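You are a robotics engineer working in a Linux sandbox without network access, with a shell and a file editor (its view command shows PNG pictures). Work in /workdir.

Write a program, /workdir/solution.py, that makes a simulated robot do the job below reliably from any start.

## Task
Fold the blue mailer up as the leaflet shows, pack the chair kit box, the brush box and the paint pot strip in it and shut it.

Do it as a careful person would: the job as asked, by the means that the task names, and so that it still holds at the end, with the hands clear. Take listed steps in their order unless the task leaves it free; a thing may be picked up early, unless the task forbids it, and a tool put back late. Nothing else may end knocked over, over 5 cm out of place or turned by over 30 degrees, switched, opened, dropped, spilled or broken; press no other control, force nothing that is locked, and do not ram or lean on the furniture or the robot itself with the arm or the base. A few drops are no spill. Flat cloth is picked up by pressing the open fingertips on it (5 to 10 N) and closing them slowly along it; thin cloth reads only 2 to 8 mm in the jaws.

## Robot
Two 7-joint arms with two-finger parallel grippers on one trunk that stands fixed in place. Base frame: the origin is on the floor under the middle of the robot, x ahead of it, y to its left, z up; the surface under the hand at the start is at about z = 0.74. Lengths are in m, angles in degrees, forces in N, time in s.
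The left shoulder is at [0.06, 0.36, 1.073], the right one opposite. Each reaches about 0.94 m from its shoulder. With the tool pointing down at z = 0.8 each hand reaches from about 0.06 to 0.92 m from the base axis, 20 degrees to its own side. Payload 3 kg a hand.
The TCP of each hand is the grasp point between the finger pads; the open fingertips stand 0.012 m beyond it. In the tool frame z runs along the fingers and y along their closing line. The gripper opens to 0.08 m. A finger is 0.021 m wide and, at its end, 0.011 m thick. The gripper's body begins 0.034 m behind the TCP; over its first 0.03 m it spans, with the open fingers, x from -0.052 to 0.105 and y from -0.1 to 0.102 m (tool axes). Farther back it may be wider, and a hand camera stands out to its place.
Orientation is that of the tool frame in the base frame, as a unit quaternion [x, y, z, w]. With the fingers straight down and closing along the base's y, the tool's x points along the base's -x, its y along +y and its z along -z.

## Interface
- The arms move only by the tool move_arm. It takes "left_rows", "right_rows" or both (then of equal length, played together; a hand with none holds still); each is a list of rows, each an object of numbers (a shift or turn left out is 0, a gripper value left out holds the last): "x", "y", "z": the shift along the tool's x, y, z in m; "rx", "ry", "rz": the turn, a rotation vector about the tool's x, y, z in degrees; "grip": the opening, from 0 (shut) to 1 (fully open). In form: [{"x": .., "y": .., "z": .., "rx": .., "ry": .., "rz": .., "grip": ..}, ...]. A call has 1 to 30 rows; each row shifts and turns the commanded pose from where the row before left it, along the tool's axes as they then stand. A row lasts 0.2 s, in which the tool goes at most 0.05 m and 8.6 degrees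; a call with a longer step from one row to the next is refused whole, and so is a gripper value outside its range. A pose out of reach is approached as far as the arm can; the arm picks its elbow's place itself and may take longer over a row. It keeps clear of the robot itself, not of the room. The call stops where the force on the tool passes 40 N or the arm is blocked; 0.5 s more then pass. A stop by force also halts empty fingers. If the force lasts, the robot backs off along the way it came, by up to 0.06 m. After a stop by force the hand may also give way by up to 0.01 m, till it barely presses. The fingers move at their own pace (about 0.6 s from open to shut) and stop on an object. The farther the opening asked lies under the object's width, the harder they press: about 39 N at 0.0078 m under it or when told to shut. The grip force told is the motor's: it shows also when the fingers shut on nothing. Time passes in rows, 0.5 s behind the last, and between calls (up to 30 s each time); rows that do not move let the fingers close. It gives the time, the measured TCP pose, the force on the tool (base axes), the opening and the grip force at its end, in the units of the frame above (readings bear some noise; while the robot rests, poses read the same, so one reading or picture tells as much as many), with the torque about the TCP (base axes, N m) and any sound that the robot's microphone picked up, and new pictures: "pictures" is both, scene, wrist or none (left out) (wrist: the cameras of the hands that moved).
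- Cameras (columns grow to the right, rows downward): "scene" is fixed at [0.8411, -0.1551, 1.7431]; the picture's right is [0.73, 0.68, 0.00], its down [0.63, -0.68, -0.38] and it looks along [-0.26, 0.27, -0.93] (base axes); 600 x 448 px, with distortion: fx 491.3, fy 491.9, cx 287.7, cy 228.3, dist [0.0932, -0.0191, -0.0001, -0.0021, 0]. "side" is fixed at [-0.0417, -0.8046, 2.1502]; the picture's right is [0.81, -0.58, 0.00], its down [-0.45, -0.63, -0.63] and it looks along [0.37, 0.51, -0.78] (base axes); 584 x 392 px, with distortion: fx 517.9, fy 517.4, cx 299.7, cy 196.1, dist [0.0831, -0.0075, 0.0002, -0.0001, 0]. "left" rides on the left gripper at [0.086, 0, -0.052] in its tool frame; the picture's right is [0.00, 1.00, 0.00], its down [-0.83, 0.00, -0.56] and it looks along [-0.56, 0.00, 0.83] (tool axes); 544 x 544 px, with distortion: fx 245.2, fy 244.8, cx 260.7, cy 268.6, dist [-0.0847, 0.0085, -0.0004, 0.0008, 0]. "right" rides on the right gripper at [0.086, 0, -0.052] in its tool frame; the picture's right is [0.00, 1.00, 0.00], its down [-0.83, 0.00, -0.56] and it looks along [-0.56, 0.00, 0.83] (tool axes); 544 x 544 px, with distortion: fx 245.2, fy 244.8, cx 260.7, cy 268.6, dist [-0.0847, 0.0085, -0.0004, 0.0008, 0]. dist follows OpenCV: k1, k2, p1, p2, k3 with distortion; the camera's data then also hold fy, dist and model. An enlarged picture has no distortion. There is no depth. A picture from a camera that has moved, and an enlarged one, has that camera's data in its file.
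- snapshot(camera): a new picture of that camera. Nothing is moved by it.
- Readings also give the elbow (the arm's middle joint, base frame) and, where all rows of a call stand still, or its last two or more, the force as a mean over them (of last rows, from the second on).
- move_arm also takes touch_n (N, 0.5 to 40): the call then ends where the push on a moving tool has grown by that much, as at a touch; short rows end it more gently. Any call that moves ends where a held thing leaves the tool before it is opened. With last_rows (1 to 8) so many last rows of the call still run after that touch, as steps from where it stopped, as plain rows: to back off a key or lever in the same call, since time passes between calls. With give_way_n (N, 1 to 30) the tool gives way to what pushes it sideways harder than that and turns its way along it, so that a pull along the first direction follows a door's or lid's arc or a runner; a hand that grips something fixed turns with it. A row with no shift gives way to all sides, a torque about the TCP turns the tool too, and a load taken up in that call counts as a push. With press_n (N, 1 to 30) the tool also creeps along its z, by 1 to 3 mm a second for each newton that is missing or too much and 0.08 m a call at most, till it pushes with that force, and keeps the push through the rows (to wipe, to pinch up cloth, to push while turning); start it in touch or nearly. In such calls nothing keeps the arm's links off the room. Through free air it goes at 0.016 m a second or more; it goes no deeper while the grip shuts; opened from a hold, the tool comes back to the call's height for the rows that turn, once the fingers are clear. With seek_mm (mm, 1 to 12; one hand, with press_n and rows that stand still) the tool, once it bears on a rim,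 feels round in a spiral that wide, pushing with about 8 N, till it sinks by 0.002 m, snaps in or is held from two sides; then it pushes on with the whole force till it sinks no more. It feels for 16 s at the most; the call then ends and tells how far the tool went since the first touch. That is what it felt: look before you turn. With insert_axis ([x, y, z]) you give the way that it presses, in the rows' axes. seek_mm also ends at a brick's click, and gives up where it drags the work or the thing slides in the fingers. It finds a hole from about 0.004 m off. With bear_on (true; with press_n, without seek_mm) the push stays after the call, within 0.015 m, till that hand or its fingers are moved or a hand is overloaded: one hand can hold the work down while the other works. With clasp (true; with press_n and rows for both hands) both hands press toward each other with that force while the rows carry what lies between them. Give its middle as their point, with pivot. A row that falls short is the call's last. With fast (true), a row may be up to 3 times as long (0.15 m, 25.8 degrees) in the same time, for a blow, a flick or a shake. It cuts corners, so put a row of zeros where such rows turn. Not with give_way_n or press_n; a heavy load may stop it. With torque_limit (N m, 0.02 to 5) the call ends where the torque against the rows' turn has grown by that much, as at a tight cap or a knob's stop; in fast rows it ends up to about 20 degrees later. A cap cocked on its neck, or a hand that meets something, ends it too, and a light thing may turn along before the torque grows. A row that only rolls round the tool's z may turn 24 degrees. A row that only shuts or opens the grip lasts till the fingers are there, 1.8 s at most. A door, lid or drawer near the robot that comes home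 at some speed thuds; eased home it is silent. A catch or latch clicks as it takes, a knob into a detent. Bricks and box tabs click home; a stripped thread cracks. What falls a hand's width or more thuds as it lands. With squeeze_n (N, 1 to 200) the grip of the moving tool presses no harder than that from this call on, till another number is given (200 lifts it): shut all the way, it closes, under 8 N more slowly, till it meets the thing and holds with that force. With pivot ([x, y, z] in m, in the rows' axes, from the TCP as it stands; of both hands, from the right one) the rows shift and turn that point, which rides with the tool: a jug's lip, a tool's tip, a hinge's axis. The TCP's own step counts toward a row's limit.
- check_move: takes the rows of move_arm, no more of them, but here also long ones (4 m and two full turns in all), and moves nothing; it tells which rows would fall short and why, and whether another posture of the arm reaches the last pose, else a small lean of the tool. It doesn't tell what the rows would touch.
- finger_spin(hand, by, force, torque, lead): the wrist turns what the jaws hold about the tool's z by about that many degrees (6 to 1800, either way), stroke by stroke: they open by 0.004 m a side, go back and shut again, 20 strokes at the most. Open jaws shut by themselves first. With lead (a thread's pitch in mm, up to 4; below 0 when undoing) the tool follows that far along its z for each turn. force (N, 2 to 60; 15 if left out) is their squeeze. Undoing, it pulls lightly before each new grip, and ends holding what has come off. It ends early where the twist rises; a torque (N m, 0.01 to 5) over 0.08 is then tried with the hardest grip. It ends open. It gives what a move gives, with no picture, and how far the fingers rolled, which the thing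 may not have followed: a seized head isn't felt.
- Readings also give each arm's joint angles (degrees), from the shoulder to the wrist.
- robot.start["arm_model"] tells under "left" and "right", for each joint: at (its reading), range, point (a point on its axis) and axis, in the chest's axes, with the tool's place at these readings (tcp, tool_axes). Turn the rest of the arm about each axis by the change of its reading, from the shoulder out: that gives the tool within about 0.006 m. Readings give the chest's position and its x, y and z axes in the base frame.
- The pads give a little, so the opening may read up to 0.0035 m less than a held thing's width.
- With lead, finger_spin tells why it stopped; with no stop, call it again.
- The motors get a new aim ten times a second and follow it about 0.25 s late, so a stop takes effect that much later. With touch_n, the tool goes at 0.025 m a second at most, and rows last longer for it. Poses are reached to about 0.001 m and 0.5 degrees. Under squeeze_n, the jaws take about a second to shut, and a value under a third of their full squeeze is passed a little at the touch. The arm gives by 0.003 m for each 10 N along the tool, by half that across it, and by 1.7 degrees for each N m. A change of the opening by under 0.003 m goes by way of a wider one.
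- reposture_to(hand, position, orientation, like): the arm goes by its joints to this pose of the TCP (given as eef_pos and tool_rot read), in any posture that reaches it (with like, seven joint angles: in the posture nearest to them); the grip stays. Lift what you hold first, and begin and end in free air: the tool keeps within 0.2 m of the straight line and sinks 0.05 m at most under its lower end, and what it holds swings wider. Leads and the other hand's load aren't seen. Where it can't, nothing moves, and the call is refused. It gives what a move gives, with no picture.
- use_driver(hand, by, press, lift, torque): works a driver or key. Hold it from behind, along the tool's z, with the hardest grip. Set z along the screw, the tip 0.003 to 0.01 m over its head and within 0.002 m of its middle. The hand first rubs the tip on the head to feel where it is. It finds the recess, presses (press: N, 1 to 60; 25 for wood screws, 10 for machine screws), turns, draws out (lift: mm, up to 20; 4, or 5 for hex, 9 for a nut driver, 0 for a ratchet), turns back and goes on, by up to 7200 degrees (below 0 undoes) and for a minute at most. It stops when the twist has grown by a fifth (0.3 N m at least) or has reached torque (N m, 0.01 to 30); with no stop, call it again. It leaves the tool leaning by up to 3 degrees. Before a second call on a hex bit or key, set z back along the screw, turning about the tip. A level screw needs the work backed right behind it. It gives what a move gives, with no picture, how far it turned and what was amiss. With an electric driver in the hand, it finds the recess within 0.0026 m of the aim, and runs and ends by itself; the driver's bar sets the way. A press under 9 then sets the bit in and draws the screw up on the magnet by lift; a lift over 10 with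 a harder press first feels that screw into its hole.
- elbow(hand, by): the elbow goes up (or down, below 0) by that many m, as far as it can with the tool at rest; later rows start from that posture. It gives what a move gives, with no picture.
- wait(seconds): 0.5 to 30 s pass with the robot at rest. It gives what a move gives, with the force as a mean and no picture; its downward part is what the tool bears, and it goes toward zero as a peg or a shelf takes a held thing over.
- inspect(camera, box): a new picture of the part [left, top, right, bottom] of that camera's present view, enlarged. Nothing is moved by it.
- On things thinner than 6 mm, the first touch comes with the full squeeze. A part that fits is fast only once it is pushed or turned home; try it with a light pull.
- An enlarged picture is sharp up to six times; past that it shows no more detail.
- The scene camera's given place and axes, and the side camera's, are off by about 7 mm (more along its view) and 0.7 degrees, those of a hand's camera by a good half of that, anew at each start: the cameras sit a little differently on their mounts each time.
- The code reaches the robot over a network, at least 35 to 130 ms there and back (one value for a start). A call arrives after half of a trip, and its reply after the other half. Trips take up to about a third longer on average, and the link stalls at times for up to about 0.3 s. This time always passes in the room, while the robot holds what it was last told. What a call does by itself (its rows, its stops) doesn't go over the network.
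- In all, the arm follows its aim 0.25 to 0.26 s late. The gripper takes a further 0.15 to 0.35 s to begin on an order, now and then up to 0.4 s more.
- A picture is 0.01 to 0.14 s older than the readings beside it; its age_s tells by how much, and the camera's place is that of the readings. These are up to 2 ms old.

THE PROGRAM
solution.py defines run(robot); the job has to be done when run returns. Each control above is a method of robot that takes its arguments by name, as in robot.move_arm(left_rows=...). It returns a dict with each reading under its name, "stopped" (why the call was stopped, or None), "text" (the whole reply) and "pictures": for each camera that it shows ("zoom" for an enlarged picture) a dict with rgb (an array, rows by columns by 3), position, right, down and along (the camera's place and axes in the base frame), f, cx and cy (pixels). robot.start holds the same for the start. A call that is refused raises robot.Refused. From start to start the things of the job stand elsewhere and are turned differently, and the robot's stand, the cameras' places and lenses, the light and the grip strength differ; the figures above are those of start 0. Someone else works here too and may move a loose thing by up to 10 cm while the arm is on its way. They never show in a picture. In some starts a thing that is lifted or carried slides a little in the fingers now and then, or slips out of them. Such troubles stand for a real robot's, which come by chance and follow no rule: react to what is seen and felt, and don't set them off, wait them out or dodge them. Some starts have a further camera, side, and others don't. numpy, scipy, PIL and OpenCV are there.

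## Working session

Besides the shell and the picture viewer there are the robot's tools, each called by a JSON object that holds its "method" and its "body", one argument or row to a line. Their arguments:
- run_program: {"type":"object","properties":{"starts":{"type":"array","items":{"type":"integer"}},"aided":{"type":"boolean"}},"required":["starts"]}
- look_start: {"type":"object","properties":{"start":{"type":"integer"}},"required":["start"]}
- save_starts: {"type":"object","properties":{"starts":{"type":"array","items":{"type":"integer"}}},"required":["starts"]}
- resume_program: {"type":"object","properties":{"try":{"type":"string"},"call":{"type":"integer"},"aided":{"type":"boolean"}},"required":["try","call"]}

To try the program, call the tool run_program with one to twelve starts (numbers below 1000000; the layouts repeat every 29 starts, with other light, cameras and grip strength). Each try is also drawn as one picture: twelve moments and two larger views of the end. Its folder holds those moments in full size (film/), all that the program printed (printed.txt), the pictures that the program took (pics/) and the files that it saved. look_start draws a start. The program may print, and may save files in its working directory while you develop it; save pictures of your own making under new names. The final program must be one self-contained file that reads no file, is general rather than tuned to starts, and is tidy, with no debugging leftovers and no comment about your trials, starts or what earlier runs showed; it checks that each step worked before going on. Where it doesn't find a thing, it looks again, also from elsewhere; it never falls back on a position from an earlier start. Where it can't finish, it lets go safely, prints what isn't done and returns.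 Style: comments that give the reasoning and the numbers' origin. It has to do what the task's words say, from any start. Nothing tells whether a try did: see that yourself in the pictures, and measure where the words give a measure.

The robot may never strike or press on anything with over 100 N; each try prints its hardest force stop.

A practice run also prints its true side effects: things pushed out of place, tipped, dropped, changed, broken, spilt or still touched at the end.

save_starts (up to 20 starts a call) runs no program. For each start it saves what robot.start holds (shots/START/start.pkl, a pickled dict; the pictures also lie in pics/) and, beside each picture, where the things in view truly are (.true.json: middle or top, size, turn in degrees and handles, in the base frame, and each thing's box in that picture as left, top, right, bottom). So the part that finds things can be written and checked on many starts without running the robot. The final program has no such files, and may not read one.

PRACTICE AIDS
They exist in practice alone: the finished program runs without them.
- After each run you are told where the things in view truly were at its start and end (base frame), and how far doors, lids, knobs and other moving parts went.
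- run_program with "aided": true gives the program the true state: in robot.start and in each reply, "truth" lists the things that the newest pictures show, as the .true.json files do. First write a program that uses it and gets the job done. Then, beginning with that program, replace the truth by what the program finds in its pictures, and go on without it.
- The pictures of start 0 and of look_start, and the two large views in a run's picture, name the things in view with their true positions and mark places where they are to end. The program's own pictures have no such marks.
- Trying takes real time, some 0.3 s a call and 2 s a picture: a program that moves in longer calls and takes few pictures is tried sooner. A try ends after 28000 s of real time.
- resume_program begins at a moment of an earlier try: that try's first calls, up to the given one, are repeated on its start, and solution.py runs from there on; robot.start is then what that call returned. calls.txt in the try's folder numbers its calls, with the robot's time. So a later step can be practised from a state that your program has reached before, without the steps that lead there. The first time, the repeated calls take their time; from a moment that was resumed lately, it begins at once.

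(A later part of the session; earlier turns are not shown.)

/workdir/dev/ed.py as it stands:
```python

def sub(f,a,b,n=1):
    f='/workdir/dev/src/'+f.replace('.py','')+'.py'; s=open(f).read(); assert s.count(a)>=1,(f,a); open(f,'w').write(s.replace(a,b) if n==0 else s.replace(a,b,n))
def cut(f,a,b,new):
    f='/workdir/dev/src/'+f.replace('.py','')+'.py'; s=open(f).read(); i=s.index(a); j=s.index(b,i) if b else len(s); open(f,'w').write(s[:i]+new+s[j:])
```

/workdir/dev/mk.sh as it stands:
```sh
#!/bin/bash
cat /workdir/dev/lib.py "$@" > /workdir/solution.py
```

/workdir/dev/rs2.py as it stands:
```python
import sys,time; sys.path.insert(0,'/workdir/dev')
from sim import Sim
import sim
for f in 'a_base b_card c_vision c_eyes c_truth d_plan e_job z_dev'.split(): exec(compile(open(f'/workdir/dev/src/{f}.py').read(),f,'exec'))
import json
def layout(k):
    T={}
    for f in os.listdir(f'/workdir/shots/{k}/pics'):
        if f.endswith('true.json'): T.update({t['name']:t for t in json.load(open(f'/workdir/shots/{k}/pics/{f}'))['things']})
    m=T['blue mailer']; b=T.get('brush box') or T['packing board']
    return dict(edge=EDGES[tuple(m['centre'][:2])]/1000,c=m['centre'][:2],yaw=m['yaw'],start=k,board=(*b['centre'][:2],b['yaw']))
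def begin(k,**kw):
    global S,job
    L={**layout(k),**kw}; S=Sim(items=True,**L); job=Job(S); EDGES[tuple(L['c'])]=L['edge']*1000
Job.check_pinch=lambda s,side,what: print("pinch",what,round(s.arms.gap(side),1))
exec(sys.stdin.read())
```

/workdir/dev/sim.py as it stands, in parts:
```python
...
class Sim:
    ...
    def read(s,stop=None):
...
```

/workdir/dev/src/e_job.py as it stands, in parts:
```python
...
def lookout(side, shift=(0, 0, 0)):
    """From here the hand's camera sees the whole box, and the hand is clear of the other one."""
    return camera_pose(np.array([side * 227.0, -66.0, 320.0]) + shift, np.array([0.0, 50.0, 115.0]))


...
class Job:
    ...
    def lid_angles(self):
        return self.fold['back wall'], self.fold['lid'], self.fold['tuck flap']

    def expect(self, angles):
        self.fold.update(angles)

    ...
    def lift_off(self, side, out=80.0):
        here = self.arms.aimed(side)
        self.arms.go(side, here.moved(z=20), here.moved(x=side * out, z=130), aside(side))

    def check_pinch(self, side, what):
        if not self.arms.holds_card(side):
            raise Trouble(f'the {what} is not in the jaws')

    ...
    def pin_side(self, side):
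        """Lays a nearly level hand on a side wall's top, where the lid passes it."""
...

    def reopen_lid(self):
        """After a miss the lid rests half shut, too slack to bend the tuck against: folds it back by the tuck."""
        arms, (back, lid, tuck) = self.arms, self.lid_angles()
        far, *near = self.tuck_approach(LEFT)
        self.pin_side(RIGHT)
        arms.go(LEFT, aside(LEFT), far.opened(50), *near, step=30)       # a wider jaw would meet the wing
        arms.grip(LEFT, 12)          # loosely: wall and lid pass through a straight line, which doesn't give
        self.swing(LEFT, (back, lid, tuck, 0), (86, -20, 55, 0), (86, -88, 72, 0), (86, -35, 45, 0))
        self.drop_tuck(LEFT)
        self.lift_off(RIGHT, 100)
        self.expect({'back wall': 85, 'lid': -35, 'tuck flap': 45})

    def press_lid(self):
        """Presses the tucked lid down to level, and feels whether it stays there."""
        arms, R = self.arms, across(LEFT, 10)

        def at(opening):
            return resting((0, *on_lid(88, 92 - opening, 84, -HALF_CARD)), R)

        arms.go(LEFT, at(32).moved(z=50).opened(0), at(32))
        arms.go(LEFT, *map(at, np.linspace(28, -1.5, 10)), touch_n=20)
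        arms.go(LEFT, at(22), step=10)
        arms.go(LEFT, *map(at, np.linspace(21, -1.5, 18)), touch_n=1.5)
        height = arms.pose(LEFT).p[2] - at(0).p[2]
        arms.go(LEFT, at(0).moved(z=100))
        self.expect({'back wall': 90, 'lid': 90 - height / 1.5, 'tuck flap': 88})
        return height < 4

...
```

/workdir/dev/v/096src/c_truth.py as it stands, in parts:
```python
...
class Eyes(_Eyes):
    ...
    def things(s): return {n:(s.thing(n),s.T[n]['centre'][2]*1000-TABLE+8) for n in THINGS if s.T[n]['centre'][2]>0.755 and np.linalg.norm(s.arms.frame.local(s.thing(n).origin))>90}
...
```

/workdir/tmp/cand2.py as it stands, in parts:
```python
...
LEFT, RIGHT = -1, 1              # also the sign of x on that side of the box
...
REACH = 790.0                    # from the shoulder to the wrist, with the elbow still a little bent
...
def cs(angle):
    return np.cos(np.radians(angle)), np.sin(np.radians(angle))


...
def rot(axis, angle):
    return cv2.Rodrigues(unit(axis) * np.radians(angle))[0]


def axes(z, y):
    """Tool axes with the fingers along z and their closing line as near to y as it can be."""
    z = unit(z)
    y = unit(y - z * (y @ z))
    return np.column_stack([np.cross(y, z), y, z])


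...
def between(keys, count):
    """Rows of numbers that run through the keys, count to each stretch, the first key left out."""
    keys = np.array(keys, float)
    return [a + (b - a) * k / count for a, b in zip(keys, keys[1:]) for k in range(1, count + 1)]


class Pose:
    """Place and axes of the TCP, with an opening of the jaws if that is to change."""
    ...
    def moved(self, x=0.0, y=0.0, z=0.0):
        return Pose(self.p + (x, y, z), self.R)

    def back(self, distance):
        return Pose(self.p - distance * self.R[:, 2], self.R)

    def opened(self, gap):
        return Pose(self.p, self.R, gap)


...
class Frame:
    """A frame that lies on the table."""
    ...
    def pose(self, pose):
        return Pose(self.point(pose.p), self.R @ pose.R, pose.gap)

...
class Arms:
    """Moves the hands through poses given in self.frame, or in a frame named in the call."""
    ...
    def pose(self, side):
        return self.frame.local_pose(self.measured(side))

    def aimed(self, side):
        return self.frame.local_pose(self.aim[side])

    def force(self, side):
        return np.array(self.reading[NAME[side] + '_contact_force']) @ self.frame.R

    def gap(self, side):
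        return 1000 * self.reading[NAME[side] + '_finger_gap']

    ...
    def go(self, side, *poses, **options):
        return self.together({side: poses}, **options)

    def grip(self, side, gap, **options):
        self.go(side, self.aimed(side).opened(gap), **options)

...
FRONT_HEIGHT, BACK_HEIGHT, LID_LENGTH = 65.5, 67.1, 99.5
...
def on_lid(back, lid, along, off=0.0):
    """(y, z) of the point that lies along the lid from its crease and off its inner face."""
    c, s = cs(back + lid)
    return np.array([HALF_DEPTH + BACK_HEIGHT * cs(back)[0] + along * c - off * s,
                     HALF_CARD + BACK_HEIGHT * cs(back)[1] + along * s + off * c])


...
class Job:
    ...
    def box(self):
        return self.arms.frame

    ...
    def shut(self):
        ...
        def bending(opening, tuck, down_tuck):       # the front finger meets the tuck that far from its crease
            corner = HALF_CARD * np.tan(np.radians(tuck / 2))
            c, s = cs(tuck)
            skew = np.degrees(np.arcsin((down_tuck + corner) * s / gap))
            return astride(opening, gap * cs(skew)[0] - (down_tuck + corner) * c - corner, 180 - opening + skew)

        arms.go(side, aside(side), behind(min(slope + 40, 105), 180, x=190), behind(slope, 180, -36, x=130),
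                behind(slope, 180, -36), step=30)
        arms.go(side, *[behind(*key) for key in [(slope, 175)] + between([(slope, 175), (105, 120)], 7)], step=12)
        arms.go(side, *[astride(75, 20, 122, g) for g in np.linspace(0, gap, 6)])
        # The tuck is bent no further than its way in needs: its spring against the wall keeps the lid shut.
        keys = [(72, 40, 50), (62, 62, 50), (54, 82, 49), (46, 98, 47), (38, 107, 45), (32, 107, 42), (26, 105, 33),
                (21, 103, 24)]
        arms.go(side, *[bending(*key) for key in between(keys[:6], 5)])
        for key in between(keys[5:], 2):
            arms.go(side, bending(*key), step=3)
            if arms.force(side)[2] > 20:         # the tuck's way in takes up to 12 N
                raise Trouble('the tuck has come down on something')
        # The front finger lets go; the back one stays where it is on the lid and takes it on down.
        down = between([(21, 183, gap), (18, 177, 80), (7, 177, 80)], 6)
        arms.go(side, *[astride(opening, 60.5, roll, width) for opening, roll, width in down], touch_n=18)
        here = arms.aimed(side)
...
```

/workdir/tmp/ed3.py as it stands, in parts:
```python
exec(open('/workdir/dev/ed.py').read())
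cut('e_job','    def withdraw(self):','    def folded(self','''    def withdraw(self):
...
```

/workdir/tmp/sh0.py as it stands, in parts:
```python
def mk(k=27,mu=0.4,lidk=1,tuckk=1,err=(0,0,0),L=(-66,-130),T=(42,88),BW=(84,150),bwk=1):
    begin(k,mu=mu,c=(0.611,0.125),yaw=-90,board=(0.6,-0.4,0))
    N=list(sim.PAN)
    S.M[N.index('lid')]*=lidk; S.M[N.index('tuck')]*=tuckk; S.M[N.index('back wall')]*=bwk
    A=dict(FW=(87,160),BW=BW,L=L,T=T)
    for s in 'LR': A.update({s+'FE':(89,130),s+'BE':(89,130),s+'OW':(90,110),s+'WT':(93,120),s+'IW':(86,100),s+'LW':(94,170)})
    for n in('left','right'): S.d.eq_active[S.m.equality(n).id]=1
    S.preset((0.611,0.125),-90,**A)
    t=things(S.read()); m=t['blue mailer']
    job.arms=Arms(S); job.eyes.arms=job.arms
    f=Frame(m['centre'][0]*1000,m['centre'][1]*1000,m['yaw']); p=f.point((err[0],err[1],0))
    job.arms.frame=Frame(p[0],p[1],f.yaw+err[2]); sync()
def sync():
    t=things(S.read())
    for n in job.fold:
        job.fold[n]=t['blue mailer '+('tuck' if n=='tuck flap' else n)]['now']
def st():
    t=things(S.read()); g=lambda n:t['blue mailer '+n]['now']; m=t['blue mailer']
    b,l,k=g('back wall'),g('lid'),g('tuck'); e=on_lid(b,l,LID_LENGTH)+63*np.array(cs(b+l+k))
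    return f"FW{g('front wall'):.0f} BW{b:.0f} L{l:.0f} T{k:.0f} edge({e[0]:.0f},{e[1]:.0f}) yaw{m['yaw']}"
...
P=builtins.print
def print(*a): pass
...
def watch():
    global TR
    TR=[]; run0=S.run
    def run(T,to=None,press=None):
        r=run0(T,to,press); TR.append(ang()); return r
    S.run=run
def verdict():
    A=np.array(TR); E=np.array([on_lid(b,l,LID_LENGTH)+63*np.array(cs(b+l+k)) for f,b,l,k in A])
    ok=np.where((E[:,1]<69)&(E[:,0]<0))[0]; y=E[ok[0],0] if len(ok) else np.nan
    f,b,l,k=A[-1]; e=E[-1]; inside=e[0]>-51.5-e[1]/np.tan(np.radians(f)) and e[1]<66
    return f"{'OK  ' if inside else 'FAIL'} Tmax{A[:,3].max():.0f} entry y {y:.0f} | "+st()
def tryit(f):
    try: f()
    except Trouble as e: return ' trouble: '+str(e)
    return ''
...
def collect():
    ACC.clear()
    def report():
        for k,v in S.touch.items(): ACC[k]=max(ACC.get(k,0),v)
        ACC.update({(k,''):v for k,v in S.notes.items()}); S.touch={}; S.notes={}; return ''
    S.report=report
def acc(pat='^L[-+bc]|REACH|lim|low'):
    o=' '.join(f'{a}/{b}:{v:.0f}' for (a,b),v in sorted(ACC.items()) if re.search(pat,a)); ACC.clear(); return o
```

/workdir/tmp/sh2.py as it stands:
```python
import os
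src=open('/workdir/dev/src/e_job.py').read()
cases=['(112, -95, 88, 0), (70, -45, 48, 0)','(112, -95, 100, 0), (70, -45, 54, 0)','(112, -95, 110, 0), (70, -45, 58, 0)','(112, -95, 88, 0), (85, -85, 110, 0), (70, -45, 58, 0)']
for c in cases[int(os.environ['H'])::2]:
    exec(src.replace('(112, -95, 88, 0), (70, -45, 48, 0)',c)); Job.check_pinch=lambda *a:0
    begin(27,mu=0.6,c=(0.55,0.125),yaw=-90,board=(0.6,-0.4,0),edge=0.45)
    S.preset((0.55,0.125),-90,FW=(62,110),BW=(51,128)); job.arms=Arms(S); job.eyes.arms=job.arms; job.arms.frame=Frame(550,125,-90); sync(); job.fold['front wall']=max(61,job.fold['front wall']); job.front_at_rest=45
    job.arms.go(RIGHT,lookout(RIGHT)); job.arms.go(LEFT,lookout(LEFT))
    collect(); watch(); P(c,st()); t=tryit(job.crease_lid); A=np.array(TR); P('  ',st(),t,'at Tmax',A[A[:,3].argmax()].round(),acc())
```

```bash
cd /workdir; echo "Arms.spare_roll=lambda s,side: 119-s.reading[NAME[side]+'_joint angles'][6]" >> tmp/sh0.py; for H in 0 1; do (cat tmp/sh0.py tmp/sh2.py | H=$H OMP_NUM_THREADS=1 python3 dev/rs2.py 2>&1 | cut -c1-420 > tmp/o$H.txt) & done; wait; cat tmp/o0.txt tmp/o1.txt; grep -h -E "swing|take_tuck|drop_tuck" runs/098_start143/log.txt | cut -c1-200; grep -h "LOOK" runs/098_start143/log.txt | sed -n '5,44p' | grep -o "LOOK [0-9]*\|BW=[0-9]*\| L=[-0-9]*\|TF=[-0-9]*" | tr '\n' ' '; sed -n 540,586p dev/src/e_job.py
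```

```text
(112, -95, 88, 0), (70, -45, 48, 0) FW56 BW51 L-0 T-0 edge(197,179) yaw-90.0
   FW90 BW52 L-32 T39 edge(217,144) yaw-90.2  at Tmax [ 90. 109. -82.  79.] L+tip/tuck:66 L-tip/tuck:69 Lcyl/left lid wing:34 lim right j6/:-32 low left/:37 low right/:30
(112, -95, 110, 0), (70, -45, 58, 0) FW56 BW51 L-0 T-0 edge(197,179) yaw-90.0
   FW90 BW52 L-33 T46 edge(213,144) yaw-90.2  at Tmax [ 89. 117. -88.  92.] L+tip/tuck:66 L-tip/tuck:69 Lbody/left back ear:31 Lcyl/left lid wing:24 lim right j6/:-32 low left/:37 low right/:31
(112, -95, 100, 0), (70, -45, 54, 0) FW56 BW51 L-0 T-0 edge(197,179) yaw-90.0
   FW90 BW52 L-32 T44 edge(213,146) yaw-90.2  at Tmax [ 89. 113. -85.  88.] L+tip/tuck:73 L-tip/tuck:74 Lcyl/left lid wing:25 lim right j6/:-32 low left/:37 low right/:30
(112, -95, 88, 0), (85, -85, 110, 0), (70, -45, 58, 0) FW56 BW51 L-0 T-0 edge(197,179) yaw-90.0
   FW89 BW53 L-32 T47 edge(209,149) yaw-90.2  at Tmax [ 90.  89. -77.  96.] L+tip/tuck:72 L-tip/tuck:73 Lbody/left back ear:25 Lcyl/left lid wing:24 lim right j6/:-32 low left/:37 low right/:30
#97 take_tuck L[-160.8,161.5,253.1] F[0,0,-1] g79.8 q[-35,61,36,71,56,85,101]
#98 take_tuck L[-62.7,190.5,162.8] F[0,1,0] g79.8 q[-23,74,36,58,56,79,99]
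#99 take_tuck L[-62.6,190.3,163.5] F[-1,1,1] g2.6 q[-23,74,36,58,56,79,99]
#100 swing L[-61.7,202.5,150.7] F[-2,8,8] g2.6 q[-19,78,34,50,56,81,116]
#101 swing L[-61.6,146.2,175.7] F[-3,5,5] g2.6 q[-28,63,36,78,60,75,102]
#102 swing L[-60.5,92.5,156.5] F[-3,2,6] g2.2 q[-36,60,42,92,58,70,57]
#103 swing L[-59.6,179.0,152.2] F[-1,0,0] g2.6 q[-25,74,38,63,54,77,73]
#104 drop_tuck L[-59.2,179.4,152.2] F[0,0,0] g64.1 q[-25,74,38,63,54,77,74]
#105 drop_tuck L[-240.2,-20.3,229.0] F[0,1,0] g64.1 q[-49,12,41,124,22,53,-22]
#175 take_tuck L[-148.1,198.5,171.5] F[0,1,-1] g80.1 q[-40,61,35,82,63,74,78]
#176 take_tuck L[-59.4,220.4,101.2] F[0,0,0] g80.1 q[-28,74,35,68,62,69,78]
#177 take_tuck L[-58.8,220.1,101.1] F[1,0,2] g2.6 q[-28,74,35,68,62,69,78]
#178 swing L[-60.6,50.8,185.6] F[1,0,4] g2.6 q[-54,50,54,118,70,57,-19]
#208 swing L[-59.3,128.7,184.3] F[0,1,0] g2.6 q[-44,53,46,104,68,62,40]
#209 drop_tuck L[-59.4,128.8,184.3] F[0,0,1] g64.2 q[-44,53,46,104,68,62,41]
#210 drop_tuck L[-241.3,-20.7,229.8] F[0,1,1] g64.2 q[-58,-6,48,140,40,50,-26]
LOOK 5 LOOK 6 LOOK 7 LOOK 8 LOOK 9 LOOK 10 LOOK 11 LOOK 12 BW=48 LOOK 13 BW=61  L=-43 LOOK 14 LOOK 15 BW=49 LOOK 16 BW=55 LOOK 17 LOOK 18 BW=89  L=-26 TF=79 LOOK 19  L=-46 TF=44 LOOK 20 BW=84  L=-50 LOOK 21 BW=84  L=-54 LOOK 22 TF=43 LOOK 23 BW=84 LOOK 24 LOOK 25 BW=84 LOOK 26 LOOK 27  L=-64 LOOK 28  L=-64 TF=43 LOOK 29 BW=84  L=-64 LOOK 30 BW=84  L=-64 LOOK 31 BW=84  L=-64 LOOK 32 BW=84  L=-66 LOOK 33  L=-66 LOOK 34 LOOK 35 LOOK 36 BW=84  L=-66 LOOK 37 BW=84  L=-66 LOOK 38 BW=84  L=-66 LOOK 39  L=-66 LOOK 40  L=-66 TF=43 LOOK 41  L=-66 TF=43 LOOK 42 BW=84  L=-66 LOOK 43 BW=84  L=-66 LOOK 44 BW=84  L=-66         self.expect({'back wall': max(self.fold['back wall'], 84)})

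    def lock_first_side(self, side):
        """The wall top only comes down over upright ears, so the other hand holds the back wall up."""
        self.hold(-side)
        self.room_for_tuck(-side, area(side, 90, 240, -50, 30))
        self.let_go()
        self.look('back wall', 'lid', 'tuck flap')
        self.take_tuck(-side)
        back, lid, tuck = self.lid_angles()
        # Folded to 80, the tuck's spring keeps the free floor panel down on the table; yet it slides a little.
        self.swing(-side, (back, lid, max(tuck, 60 - back - lid), 0), (back + 4, lid, 80, 0), (97, -35, 80, 0))
        self.expect({'back wall': 90, 'lid': -30, 'tuck flap': 82})
        self.arms.go(side, lookout(side))
        for _ in range(3):
            fit = self.eyes.fit_box([side], self.box, [self.fold], ('back wall', 'lid', 'tuck flap'))
            if not fit:
                raise Trouble('the held box is not to be seen')
            self.arms.frame = fit[0]
            if fit[1]['back wall'] > 86:
                break
            self.arms.go(-side, tuck_pose(-side, 97, -35, 80), step=8)
        self.roll_side(side)
        self.swing(-side, (97, -35, 80, 0), (86, -42, 45, 0))
        self.drop_tuck(-side)
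        self.expect({'back wall': 88, 'lid': -49, 'tuck flap': 46})

    def lock_second_side(self, side):
        self.hold(-side)
        self.make_room([area(side, 90, 240, -40, 30)])
        self.roll_side(side)

    def build_side(self, side, lock):
        ears, wall = (ear(side, BACK), ear(side, FRONT)), side_wall(side)
        self.attempt(f'fold the {NAME[side]} ears in', lambda: self.fold_ears(side), ('back wall', *ears),
                     lambda: self.folded(70, *ears))
        self.attempt(f'raise the {NAME[side]} wall', lambda: self.raise_side(side), wall,
                     lambda: self.folded(30, wall[0]))
        try:
            self.attempt(f'lock the {NAME[side]} wall', lambda: lock(side), ('back wall', 'lid', *wall),
                         lambda: self.folded(80, wall[0]) and 'click' in self.arms.heard)
        except Trouble:          # a wall that stays upright by itself is locked, even if no click was heard
            if not self.folded(80, wall[0]):
                raise
        self.expect({name: 90 for name in wall})

    # --------------------------------------------------------------------------------- the lid
```

```bash
cd /workdir; python3 - <<'E'
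s=open('dev/src/e_job.py').read()
a=s.index('    def reopen_lid(self):'); b=s.index('    def press_lid(self):')
s=s[:a]+'''    def reopen_lid(self):
        """After a miss: takes the tuck by its edge, between the wings, and folds the lid back and the tuck far in.

        Left half shut, the lid would be too slack to bend the tuck against; now the tuck is the softer of the two.
        """
        arms, rest = self.arms, self.lid_angles()

        def on_edge(back, lid, tuck, gap=None):      # the hand leans 48 at most, clear of the front wall
            slope = back + lid + tuck
            return Pose((-20, *(on_lid(back, lid, LID_LENGTH) + 50 * np.array(cs(slope)))),
                        rot(X, min(slope - 90, 48)) @ axes(-Z, Y), gap)

        self.pin_side(RIGHT)
        arms.go(LEFT, on_edge(*rest).back(60).moved(x=-60, z=30).opened(56), on_edge(*rest).back(50), on_edge(*rest))
        arms.grip(LEFT, 10)          # loosely at first: wall and lid pass through a straight line, which can't give
        arms.go(LEFT, *[on_edge(*key) for key in between([rest, (84, -28, 55)], 10)], step=15)
        arms.grip(LEFT, 0)
        self.check_pinch(LEFT, 'tuck flap')
        keys = [(84, -28, 55), (84, -84, 106), (84, -30, 60)]
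        arms.go(LEFT, *[on_edge(*key) for key in between(keys, 10)], step=15)
        arms.grip(LEFT, 56)
        arms.go(LEFT, arms.aimed(LEFT).back(60), lookout(LEFT))
        self.lift_off(RIGHT, 100)
        self.expect({'back wall': 84, 'lid': -28, 'tuck flap': 58})

'''+s[b:]
open('dev/src/e_job.py','w').write(s)
E
sed -i 's/def mk(k=27,/def mk(k=27,X0=0.611,yaw=-90,/; s/c=(0.611,0.125),yaw=-90,board=(0.6,-0.4,0))/c=(X0,0.125),yaw=yaw,board=(0.6,-0.4,0),edge=X0-0.07)/; s/S.preset((0.611,0.125),-90,\*\*A)/S.preset((X0,0.125),yaw,**A)/' tmp/sh0.py
cat > tmp/sh1.py <<'E'
import os
B=dict(L=(35,86),T=(44,80),BW=(87,150))
cases=[dict(B,mu=m,err=e,X0=x,yaw=y) for m,e,x,y in((0.4,(0,0,0),0.63,-103),(0.4,(0,0,0),0.5,-94),(0.6,(0,4,0),0.55,-94),(0.6,(0,-4,0),0.55,-80))]+[dict(L=L,T=T,BW=(89,150),mu=0.5) for L,T in(((50,100),(55,100)),((5,50),(60,110)))]+[dict(B,mu=0.35,lidk=0.7),dict(B,mu=0.35,lidk=0.5)]
for c in cases[int(os.environ['H'])::2]:
    mk(**c); job.arms.go(LEFT,lookout(LEFT)); job.arms.go(RIGHT,lookout(RIGHT)); collect(); watch(); P(c,st()); t=tryit(job.reopen_lid); A=np.array(TR); P('   ',st(),t,'at Tmax',A[A[:,3].argmax()].round(),acc('^L[-+bc]|REACH|lim|low|armgap'),'pk',round(S.pk))
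    m=things(S.read())['blue mailer']; job.arms.frame=Frame(m['centre'][0]*1000,m['centre'][1]*1000,m['yaw']); sync()
    TR.clear(); t=tryit(job.shut); P('   ',verdict(),t,flush=True)
E
for H in 0 1; do (cat tmp/sh0.py tmp/sh1.py | H=$H OMP_NUM_THREADS=1 python3 dev/rs2.py 2>&1 | cut -c1-320 > tmp/o$H.txt) & done; wait; cat tmp/o0.txt tmp/o1.txt
```

```text
{'L': (35, 86), 'T': (44, 80), 'BW': (87, 150), 'mu': 0.4, 'err': (0, 0, 0), 'X0': 0.63, 'yaw': -103} FW87 BW87 L40 T41 edge(-66,161) yaw-103.0
    FW85 BW83 L-29 T48 edge(106,210) yaw-107.1  at Tmax [ 86.  91. -78.  94.] L+shank/tuck:27 L+tip/tuck:76 L-shank/tuck:9 L-tip/tuck:55 Lbody/tuck:56 REACH left/:72 lim left j7/:-209 pk 22
    OK   Tmax118 entry y -40 | FW83 BW91 L77 T98 edge(-52,26) yaw-106.1 
{'L': (35, 86), 'T': (44, 80), 'BW': (87, 150), 'mu': 0.6, 'err': (0, 4, 0), 'X0': 0.55, 'yaw': -94} FW87 BW87 L40 T41 edge(-66,161) yaw-94.0
    FW86 BW82 L-28 T51 edge(103,209) yaw-99.7  at Tmax [ 86.  83. -75.  99.] L+tip/tuck:41 L-shank/tuck:8 L-tip/tuck:39 lim left j4/:172 lim left j6/:-27 pk 22
    OK   Tmax121 entry y -35 | FW83 BW91 L76 T98 edge(-52,28) yaw-98.6 
{'L': (50, 100), 'T': (55, 100), 'BW': (89, 150), 'mu': 0.5} FW87 BW89 L50 T52 edge(-84,122) yaw-90.0
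    FW85 BW83 L-27 T49 edge(99,211) yaw-94.1  at Tmax [ 86.  89. -79.  96.] L+shank/tuck:31 L+tip/tuck:60 L-shank/tuck:36 L-tip/tuck:59 Lbody/tuck:35 lim left j6/:-27 pk 22
    OK   Tmax120 entry y -37 | FW83 BW91 L76 T98 edge(-52,28) yaw-92.8 
{'L': (35, 86), 'T': (44, 80), 'BW': (87, 150), 'mu': 0.35, 'lidk': 0.7} FW87 BW87 L40 T41 edge(-66,162) yaw-90.0
    FW85 BW83 L-27 T48 edge(102,211) yaw-91.7  at Tmax [ 86.  90. -79.  94.] L+shank/tuck:38 L+tip/tuck:58 L-shank/tuck:19 L-tip/tuck:56 Lbody/tuck:16 lim left j6/:-27 pk 22
    OK   Tmax111 entry y -47 | FW83 BW88 L84 T92 edge(-51,19) yaw-93.0 
{'L': (35, 86), 'T': (44, 80), 'BW': (87, 150), 'mu': 0.4, 'err': (0, 0, 0), 'X0': 0.5, 'yaw': -94} FW87 BW87 L40 T41 edge(-66,161) yaw-94.0
    FW84 BW83 L-30 T48 edge(107,210) yaw-98.7  at Tmax [ 86.  91. -80.  95.] L+shank/tuck:31 L+tip/tuck:60 L-shank/tuck:6 L-tip/tuck:60 Lbody/tuck:30 REACH left/:5 lim left j4/:173 lim left j6/:-27 pk 22
    OK   Tmax120 entry y -38 | FW83 BW91 L76 T98 edge(-52,29) yaw-97.0 
{'L': (35, 86), 'T': (44, 80), 'BW': (87, 150), 'mu': 0.6, 'err': (0, -4, 0), 'X0': 0.55, 'yaw': -80} FW87 BW87 L40 T41 edge(-66,161) yaw-80.0
    FW86 BW83 L-29 T48 edge(108,209) yaw-84.4  at Tmax [ 86.  90. -78.  95.] L+tip/tuck:57 L-tip/tuck:54 Lbody/tuck:33 lim left j4/:171 pk 22
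    OK   Tmax122 entry y -35 | FW83 BW91 L76 T98 edge(-52,28) yaw-82.9 
{'L': (5, 50), 'T': (60, 110), 'BW': (89, 150), 'mu': 0.5} FW87 BW88 L25 T57 edge(-48,171) yaw-90.0
    FW86 BW83 L-30 T50 edge(105,209) yaw-95.4  at Tmax [ 86.  89. -80.  96.] L+shank/tuck:29 L+tip/tuck:61 L-shank/tuck:38 L-tip/tuck:51 Lbody/tuck:31 lim left j6/:-27 pk 22
    OK   Tmax120 entry y -37 | FW83 BW91 L76 T98 edge(-52,28) yaw-93.8 
{'L': (35, 86), 'T': (44, 80), 'BW': (87, 150), 'mu': 0.35, 'lidk': 0.5} FW87 BW87 L39 T41 edge(-65,163) yaw-90.0
    FW85 BW83 L-25 T48 edge(96,213) yaw-93.5  at Tmax [ 86.  90. -79.  95.] L+shank/tuck:37 L+tip/tuck:55 L-shank/tuck:4 L-tip/tuck:56 Lbody/tuck:28 lim left j6/:-27 pk 22
    FAIL Tmax60 entry y -98 | FW84 BW89 L55 T44 edge(-90,118) yaw-97.0 
```

```bash
cd /workdir; grep -h -E "^#[0-9]+ (hold|let_go) L" runs/098_start143/log.txt | cut -c1-120 | head -8; grep -h -E "^#[0-9]+ raise_walls R" runs/098_start143/log.txt | cut -c1-120 | head -4;  grep -h -E "^#[0-9]+ (hold|let_go) L" runs/093_start8[27]/log.txt | cut -c1-120 | head -6; grep -h "LOOK" runs/093_start87/log.txt | tail -1 | cut -d'|' -f2
python3 - <<'E'
exec(open('/workdir/dev/ed.py').read())
sub('e_job','between([rest, (84, -28, 55)], 10)','between([rest, (84, 10, 25), (84, -28, 28)], 5)')
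sub('e_job','keys = [(84, -28, 55), (84, -84, 106), (84, -30, 60)]','keys = [(84, -28, 28), (84, -84, 106), (84, -30, 60)]')
sub('e_job','arms.grip(LEFT, 10) ','arms.grip(LEFT, 8)  ')
sub('e_job','rot(X, min(slope - 90, 48)) @ axes(-Z, Y), gap)','rot(X, min(slope - 90, 42)) @ axes(-Z, Y), gap)')
sub('e_job','leans 48 at most','leans 42 at most')
sub('e_job','on_edge(*rest).back(60).moved(x=-60, z=30).opened(56), on_edge(*rest).back(50), on_edge(*rest))','on_edge(*rest).back(40).moved(x=-50, z=30).opened(56), on_edge(*rest).back(35), on_edge(*rest))')
E
for H in 0 1; do (cat tmp/sh0.py tmp/sh1.py | H=$H OMP_NUM_THREADS=1 python3 dev/rs2.py 2>&1 | cut -c1-320 > tmp/o$H.txt) & done; wait; cat tmp/o0.txt tmp/o1.txt | grep -v "^{"
```

```text
#133 hold L[-75.9,-54.7,93.8] F[-1,-1,-1] g48.0 q[-25,26,37,133,38,24,-118]
#134 hold L[-58.1,-53.6,58.2] F[1,0,0] g48.0 q[-22,32,36,131,38,18,-118]
#135 hold L[-58.2,-53.4,58.3] F[1,0,1] g2.7 q[-22,32,36,132,38,18,-118]
#136 hold L[-58.6,-51.9,58.2] F[0,0,1] g2.7 q[-21,32,34,130,36,22,-115]
#168 let_go L[-57.9,-56.6,57.7] F[0,0,0] g2.7 q[-28,33,46,138,49,4,-118]
#169 let_go L[-57.9,-56.4,58.2] F[1,0,0] g32.0 q[-30,34,47,138,49,4,-119]
#170 let_go L[-140.6,-19.4,293.7] F[-1,-1,-1] g32.0 q[-40,-13,46,137,31,43,-66]
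#293 hold L[-76.1,-55.5,93.2] F[0,0,0] g47.5 q[10,20,4,132,59,32,-130]
#74 raise_walls R[62.2,-115.8,7.5] F[0,0,0] g48.0 q[51,43,-6,109,-96,26,48]
#75 raise_walls R[61.6,-96.7,5.8] F[0,1,0] g48.0 q[50,45,-6,106,-95,26,45]
#76 raise_walls R[61.7,-82.9,50.0] F[1,-3,0] g3.0 q[42,40,0,108,-76,23,22]
#77 raise_walls R[61.7,-83.1,49.8] F[0,-3,0] g3.0 q[42,40,0,108,-76,23,22]
#180 hold L[-76.4,-52.4,90.4] F[0,0,0] g47.8 q[-3,13,22,146,69,24,-135]
#181 hold L[-58.8,-53.9,57.8] F[0,0,1] g47.8 q[-2,20,24,143,75,20,-141]
#182 hold L[-58.7,-53.7,57.4] F[0,0,0] g2.8 q[-2,20,24,143,75,20,-141]
#183 hold L[-58.0,-50.9,59.1] F[0,0,0] g2.8 q[-1,20,22,142,70,21,-136]
#220 let_go L[-58.0,-55.8,58.6] F[-1,0,0] g2.8 q[-2,18,28,147,85,17,-150]
#221 let_go L[-58.0,-55.9,58.7] F[-1,0,-1] g32.2 q[-2,18,28,147,85,17,-150]
 526 138 -89.0
    FW85 BW83 L-29 T52 edge(101,209) yaw-104.4  at Tmax [ 86.  85. -80. 101.] L+tip/tuck:67 L-shank/tuck:8 L-tip/tuck:61 lim left j6/:-28 pk 22
    OK   Tmax116 entry y -42 | FW83 BW91 L78 T97 edge(-51,24) yaw-104.4 
    FW86 BW82 L-28 T54 edge(99,209) yaw-94.1  at Tmax [ 87.  82. -81. 104.] L+tip/tuck:40 L-shank/tuck:9 L-tip/tuck:40 pk 22
    OK   Tmax121 entry y -36 | FW83 BW91 L76 T98 edge(-52,28) yaw-92.9 
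/workdir/dev/sim.py:42: RuntimeWarning: divide by zero encountered in scalar divide
  q=np.clip(q+dq*min(1,0.3/np.abs(dq).max()),s.rng[:,0],s.rng[:,1])
    FW86 BW82 L-27 T52 edge(97,210) yaw-90.8  at Tmax [ 86.  85. -80. 102.] L+tip/tuck:65 L-tip/tuck:43 pk 22
    OK   Tmax120 entry y -37 | FW83 BW91 L77 T98 edge(-52,27) yaw-89.6 
    FW86 BW83 L-27 T51 edge(97,211) yaw-90.6  at Tmax [ 86.  86. -81. 100.] L+tip/tuck:50 L-shank/tuck:6 L-tip/tuck:53 pk 22
    OK   Tmax108 entry y -50 | FW83 BW88 L85 T92 edge(-51,18) yaw-93.2 
    FW85 BW82 L-28 T51 edge(102,209) yaw-94.9  at Tmax [ 86.  85. -80. 101.] L+tip/tuck:42 L-shank/tuck:7 L-tip/tuck:44 REACH left/:28 lim left j4/:170 pk 22
    OK   Tmax118 entry y -40 | FW83 BW91 L77 T98 edge(-52,26) yaw-94.4 
    FW85 BW83 L-31 T50 edge(108,208) yaw-85.1  at Tmax [ 86.  88. -82. 100.] L+tip/tuck:51 L-shank/tuck:21 L-tip/tuck:50 pk 22
    OK   Tmax121 entry y -35 | FW83 BW91 L76 T98 edge(-52,28) yaw-83.7 
    FW87 BW83 L-27 T56 edge(94,209) yaw-90.0  at Tmax [ 87.  83. -81. 104.] L+tip/tuck:58 L-shank/tuck:20 L-tip/tuck:51 pk 22
    OK   Tmax120 entry y -37 | FW83 BW91 L76 T98 edge(-52,27) yaw-88.8 
    FW85 BW82 L-26 T52 edge(95,211) yaw-91.1  at Tmax [ 86.  86. -81. 101.] L+tip/tuck:47 L-shank/tuck:6 L-tip/tuck:48 pk 22
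    OK   Tmax100 entry y -50 | FW83 BW83 L91 T86 edge(-51,17) yaw-93.7 
```

```bash
cd /workdir; python3 - <<'E'
s=open('dev/src/e_job.py').read()
a=s.index('    def reopen_lid(self):'); b=s.index('    def press_lid(self):')
s=s[:a]+'''    def reopen_lid(self):
        """After a miss: takes the tuck by its edge, between the wings, and folds the lid back and the tuck far in.

        Left half shut, the lid would be too slack to bend the tuck against; now the tuck is the softer of the two.
        """
        arms, rest = self.arms, self.lid_angles()

        def on_edge(back, lid, tuck):        # a hand that leaned more than 42 would bring its wrist too near the trunk
            slope = back + lid + tuck
            return Pose((0, *(on_lid(back, lid, LID_LENGTH) + 50 * np.array(cs(slope)))),
                        rot(X, min(slope - 90, 42)) @ axes(-Z, Y))

        self.pin_side(RIGHT)
        grip = on_edge(*rest)
        arms.go(LEFT, grip.back(30).moved(z=50).opened(56), grip.back(30), grip, step=30)
        arms.grip(LEFT, 8)           # loosely at first: wall and lid pass through a straight line, which can't give
        arms.go(LEFT, *[on_edge(*key) for key in between([rest, (84, 10, 25), (84, -28, 28)], 5)], step=15)
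        arms.grip(LEFT, 0)
        self.check_pinch(LEFT, 'tuck flap')
        arms.go(LEFT, *[on_edge(*key) for key in between([(84, -28, 28), (84, -84, 107), (84, -30, 55)], 10)], step=15)
        arms.grip(LEFT, 56)
        arms.go(LEFT, arms.aimed(LEFT).back(60), lookout(LEFT))
        self.lift_off(RIGHT, 100)
        self.expect({'back wall': 84, 'lid': -25, 'tuck flap': 55})

'''+s[b:]
open('dev/src/e_job.py','w').write(s)
E
for H in 0 1; do (cat tmp/sh0.py tmp/sh1.py | H=$H OMP_NUM_THREADS=1 python3 dev/rs2.py 2>&1 | cut -c1-320 > tmp/o$H.txt) & done; wait; cat tmp/o0.txt tmp/o1.txt | grep -v "^{"; sed -n '/def close(self)/,/does not stay/p' dev/src/e_job.py
```

```text
    FW86 BW82 L-29 T48 edge(109,209) yaw-105.5  at Tmax [ 86.  86. -81. 102.] L+tip/tuck:54 L-shank/tuck:8 L-tip/tuck:53 pk 22
    OK   Tmax120 entry y -38 | FW83 BW91 L76 T98 edge(-52,29) yaw-104.3 
    FW86 BW82 L-28 T53 edge(100,209) yaw-94.1  at Tmax [ 87.  82. -81. 105.] L+tip/tuck:40 L-shank/tuck:9 L-tip/tuck:42 pk 22
    OK   Tmax121 entry y -36 | FW83 BW91 L76 T98 edge(-52,28) yaw-93.1 
    FW86 BW82 L-29 T48 edge(107,210) yaw-91.4  at Tmax [ 86.  86. -82. 103.] L+tip/tuck:48 L-tip/tuck:48 pk 22
    OK   Tmax120 entry y -38 | FW83 BW91 L77 T98 edge(-52,27) yaw-90.4 
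    FW86 BW83 L-28 T47 edge(103,211) yaw-91.3  at Tmax [ 86.  86. -81. 101.] L+tip/tuck:49 L-shank/tuck:6 L-tip/tuck:49 pk 22
    OK   Tmax109 entry y -48 | FW83 BW88 L84 T93 edge(-51,19) yaw-93.1 
    FW86 BW82 L-28 T48 edge(105,210) yaw-96.0  at Tmax [ 86.  85. -80. 102.] L+tip/tuck:56 L-shank/tuck:2 L-tip/tuck:57 lim left j4/:168 pk 22
    OK   Tmax117 entry y -41 | FW83 BW91 L78 T97 edge(-51,25) yaw-95.7 
    FW85 BW83 L-32 T47 edge(114,208) yaw-85.0  at Tmax [ 86.  90. -84. 100.] L+tip/tuck:50 L-tip/tuck:52 armgap/:68 pk 22
    OK   Tmax121 entry y -35 | FW83 BW91 L76 T98 edge(-52,28) yaw-83.5 
    FW86 BW82 L-30 T50 edge(108,209) yaw-90.9  at Tmax [ 86.  85. -82. 104.] L+tip/tuck:41 L-shank/tuck:20 L-tip/tuck:43 pk 22
    OK   Tmax120 entry y -37 | FW83 BW91 L77 T98 edge(-52,27) yaw-89.7 
    FW85 BW83 L-26 T46 edge(101,212) yaw-91.8  at Tmax [ 86.  87. -82. 101.] L+tip/tuck:53 L-shank/tuck:6 L-tip/tuck:55 pk 22
    OK   Tmax102 entry y -48 | FW83 BW83 L91 T86 edge(-51,17) yaw-94.0 
    def close(self):
        for _ in range(5):
            if not self.folded(55, 'lid'):       # a lid whose tuck is in stays at about 78
                if self.folded(-20, 'lid') and not self.folded(80, 'tuck flap'):
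                    self.do('open the lid again', self.reopen_lid, 'lid', 'tuck flap')
                self.do('tuck the lid in', self.shut, 'lid', 'tuck flap')
            if self.folded(55, 'lid') and self.stays_shut():
                return
        raise Trouble('the lid does not stay down')
```

```bash
cd /workdir; dev/final | grep -v unused; cp solution.py tmp/cand2.py; awk 'length>120' solution.py
python3 - <<'E'
s=open('/workdir/tmp/cand2.py').read()
a='''        arms.go(side, *[bending(*key) for key in between(keys[:6], 5)])'''
assert a in s
s=s.replace(a,'''        self.misses = getattr(self, 'misses', 0) + 1
        if self.misses <= 1:
            keys = [(o, min(t, 66), d) for o, t, d in keys]
            print('SABOTAGE')
'''+a)
s+='''
_look = Job.look
def look(self, *loose, was=None):
    _look(self, *loose, was=was)
    if hasattr(self, 'misses'): print('LOOK', np.round(self.lid_angles()), round(self.box.x), round(self.box.y), round(self.box.yaw, 1), 't', round(self.arms.reading['time']))
Job.look = look
_go = Arms.together
def together(self, paths, *a, **k):
    import sys
    r = _go(self, paths, *a, **k); f = sys._getframe(1); names = []
    while f: names.append(f.f_code.co_name); f = f.f_back
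    if 'reopen_lid' in names and LEFT in paths and self.gap(LEFT) < 20: print('  re', np.round(self.pose(LEFT).p), np.round(self.force(LEFT)), round(self.gap(LEFT)), np.round(self.reading['left_joint angles']))
    return r
Arms.together = together
'''
open('/workdir/solution.py','w').write(s)
E
python3 -m py_compile solution.py
```

```text
 1887 12258 99308 /workdir/solution.py
```

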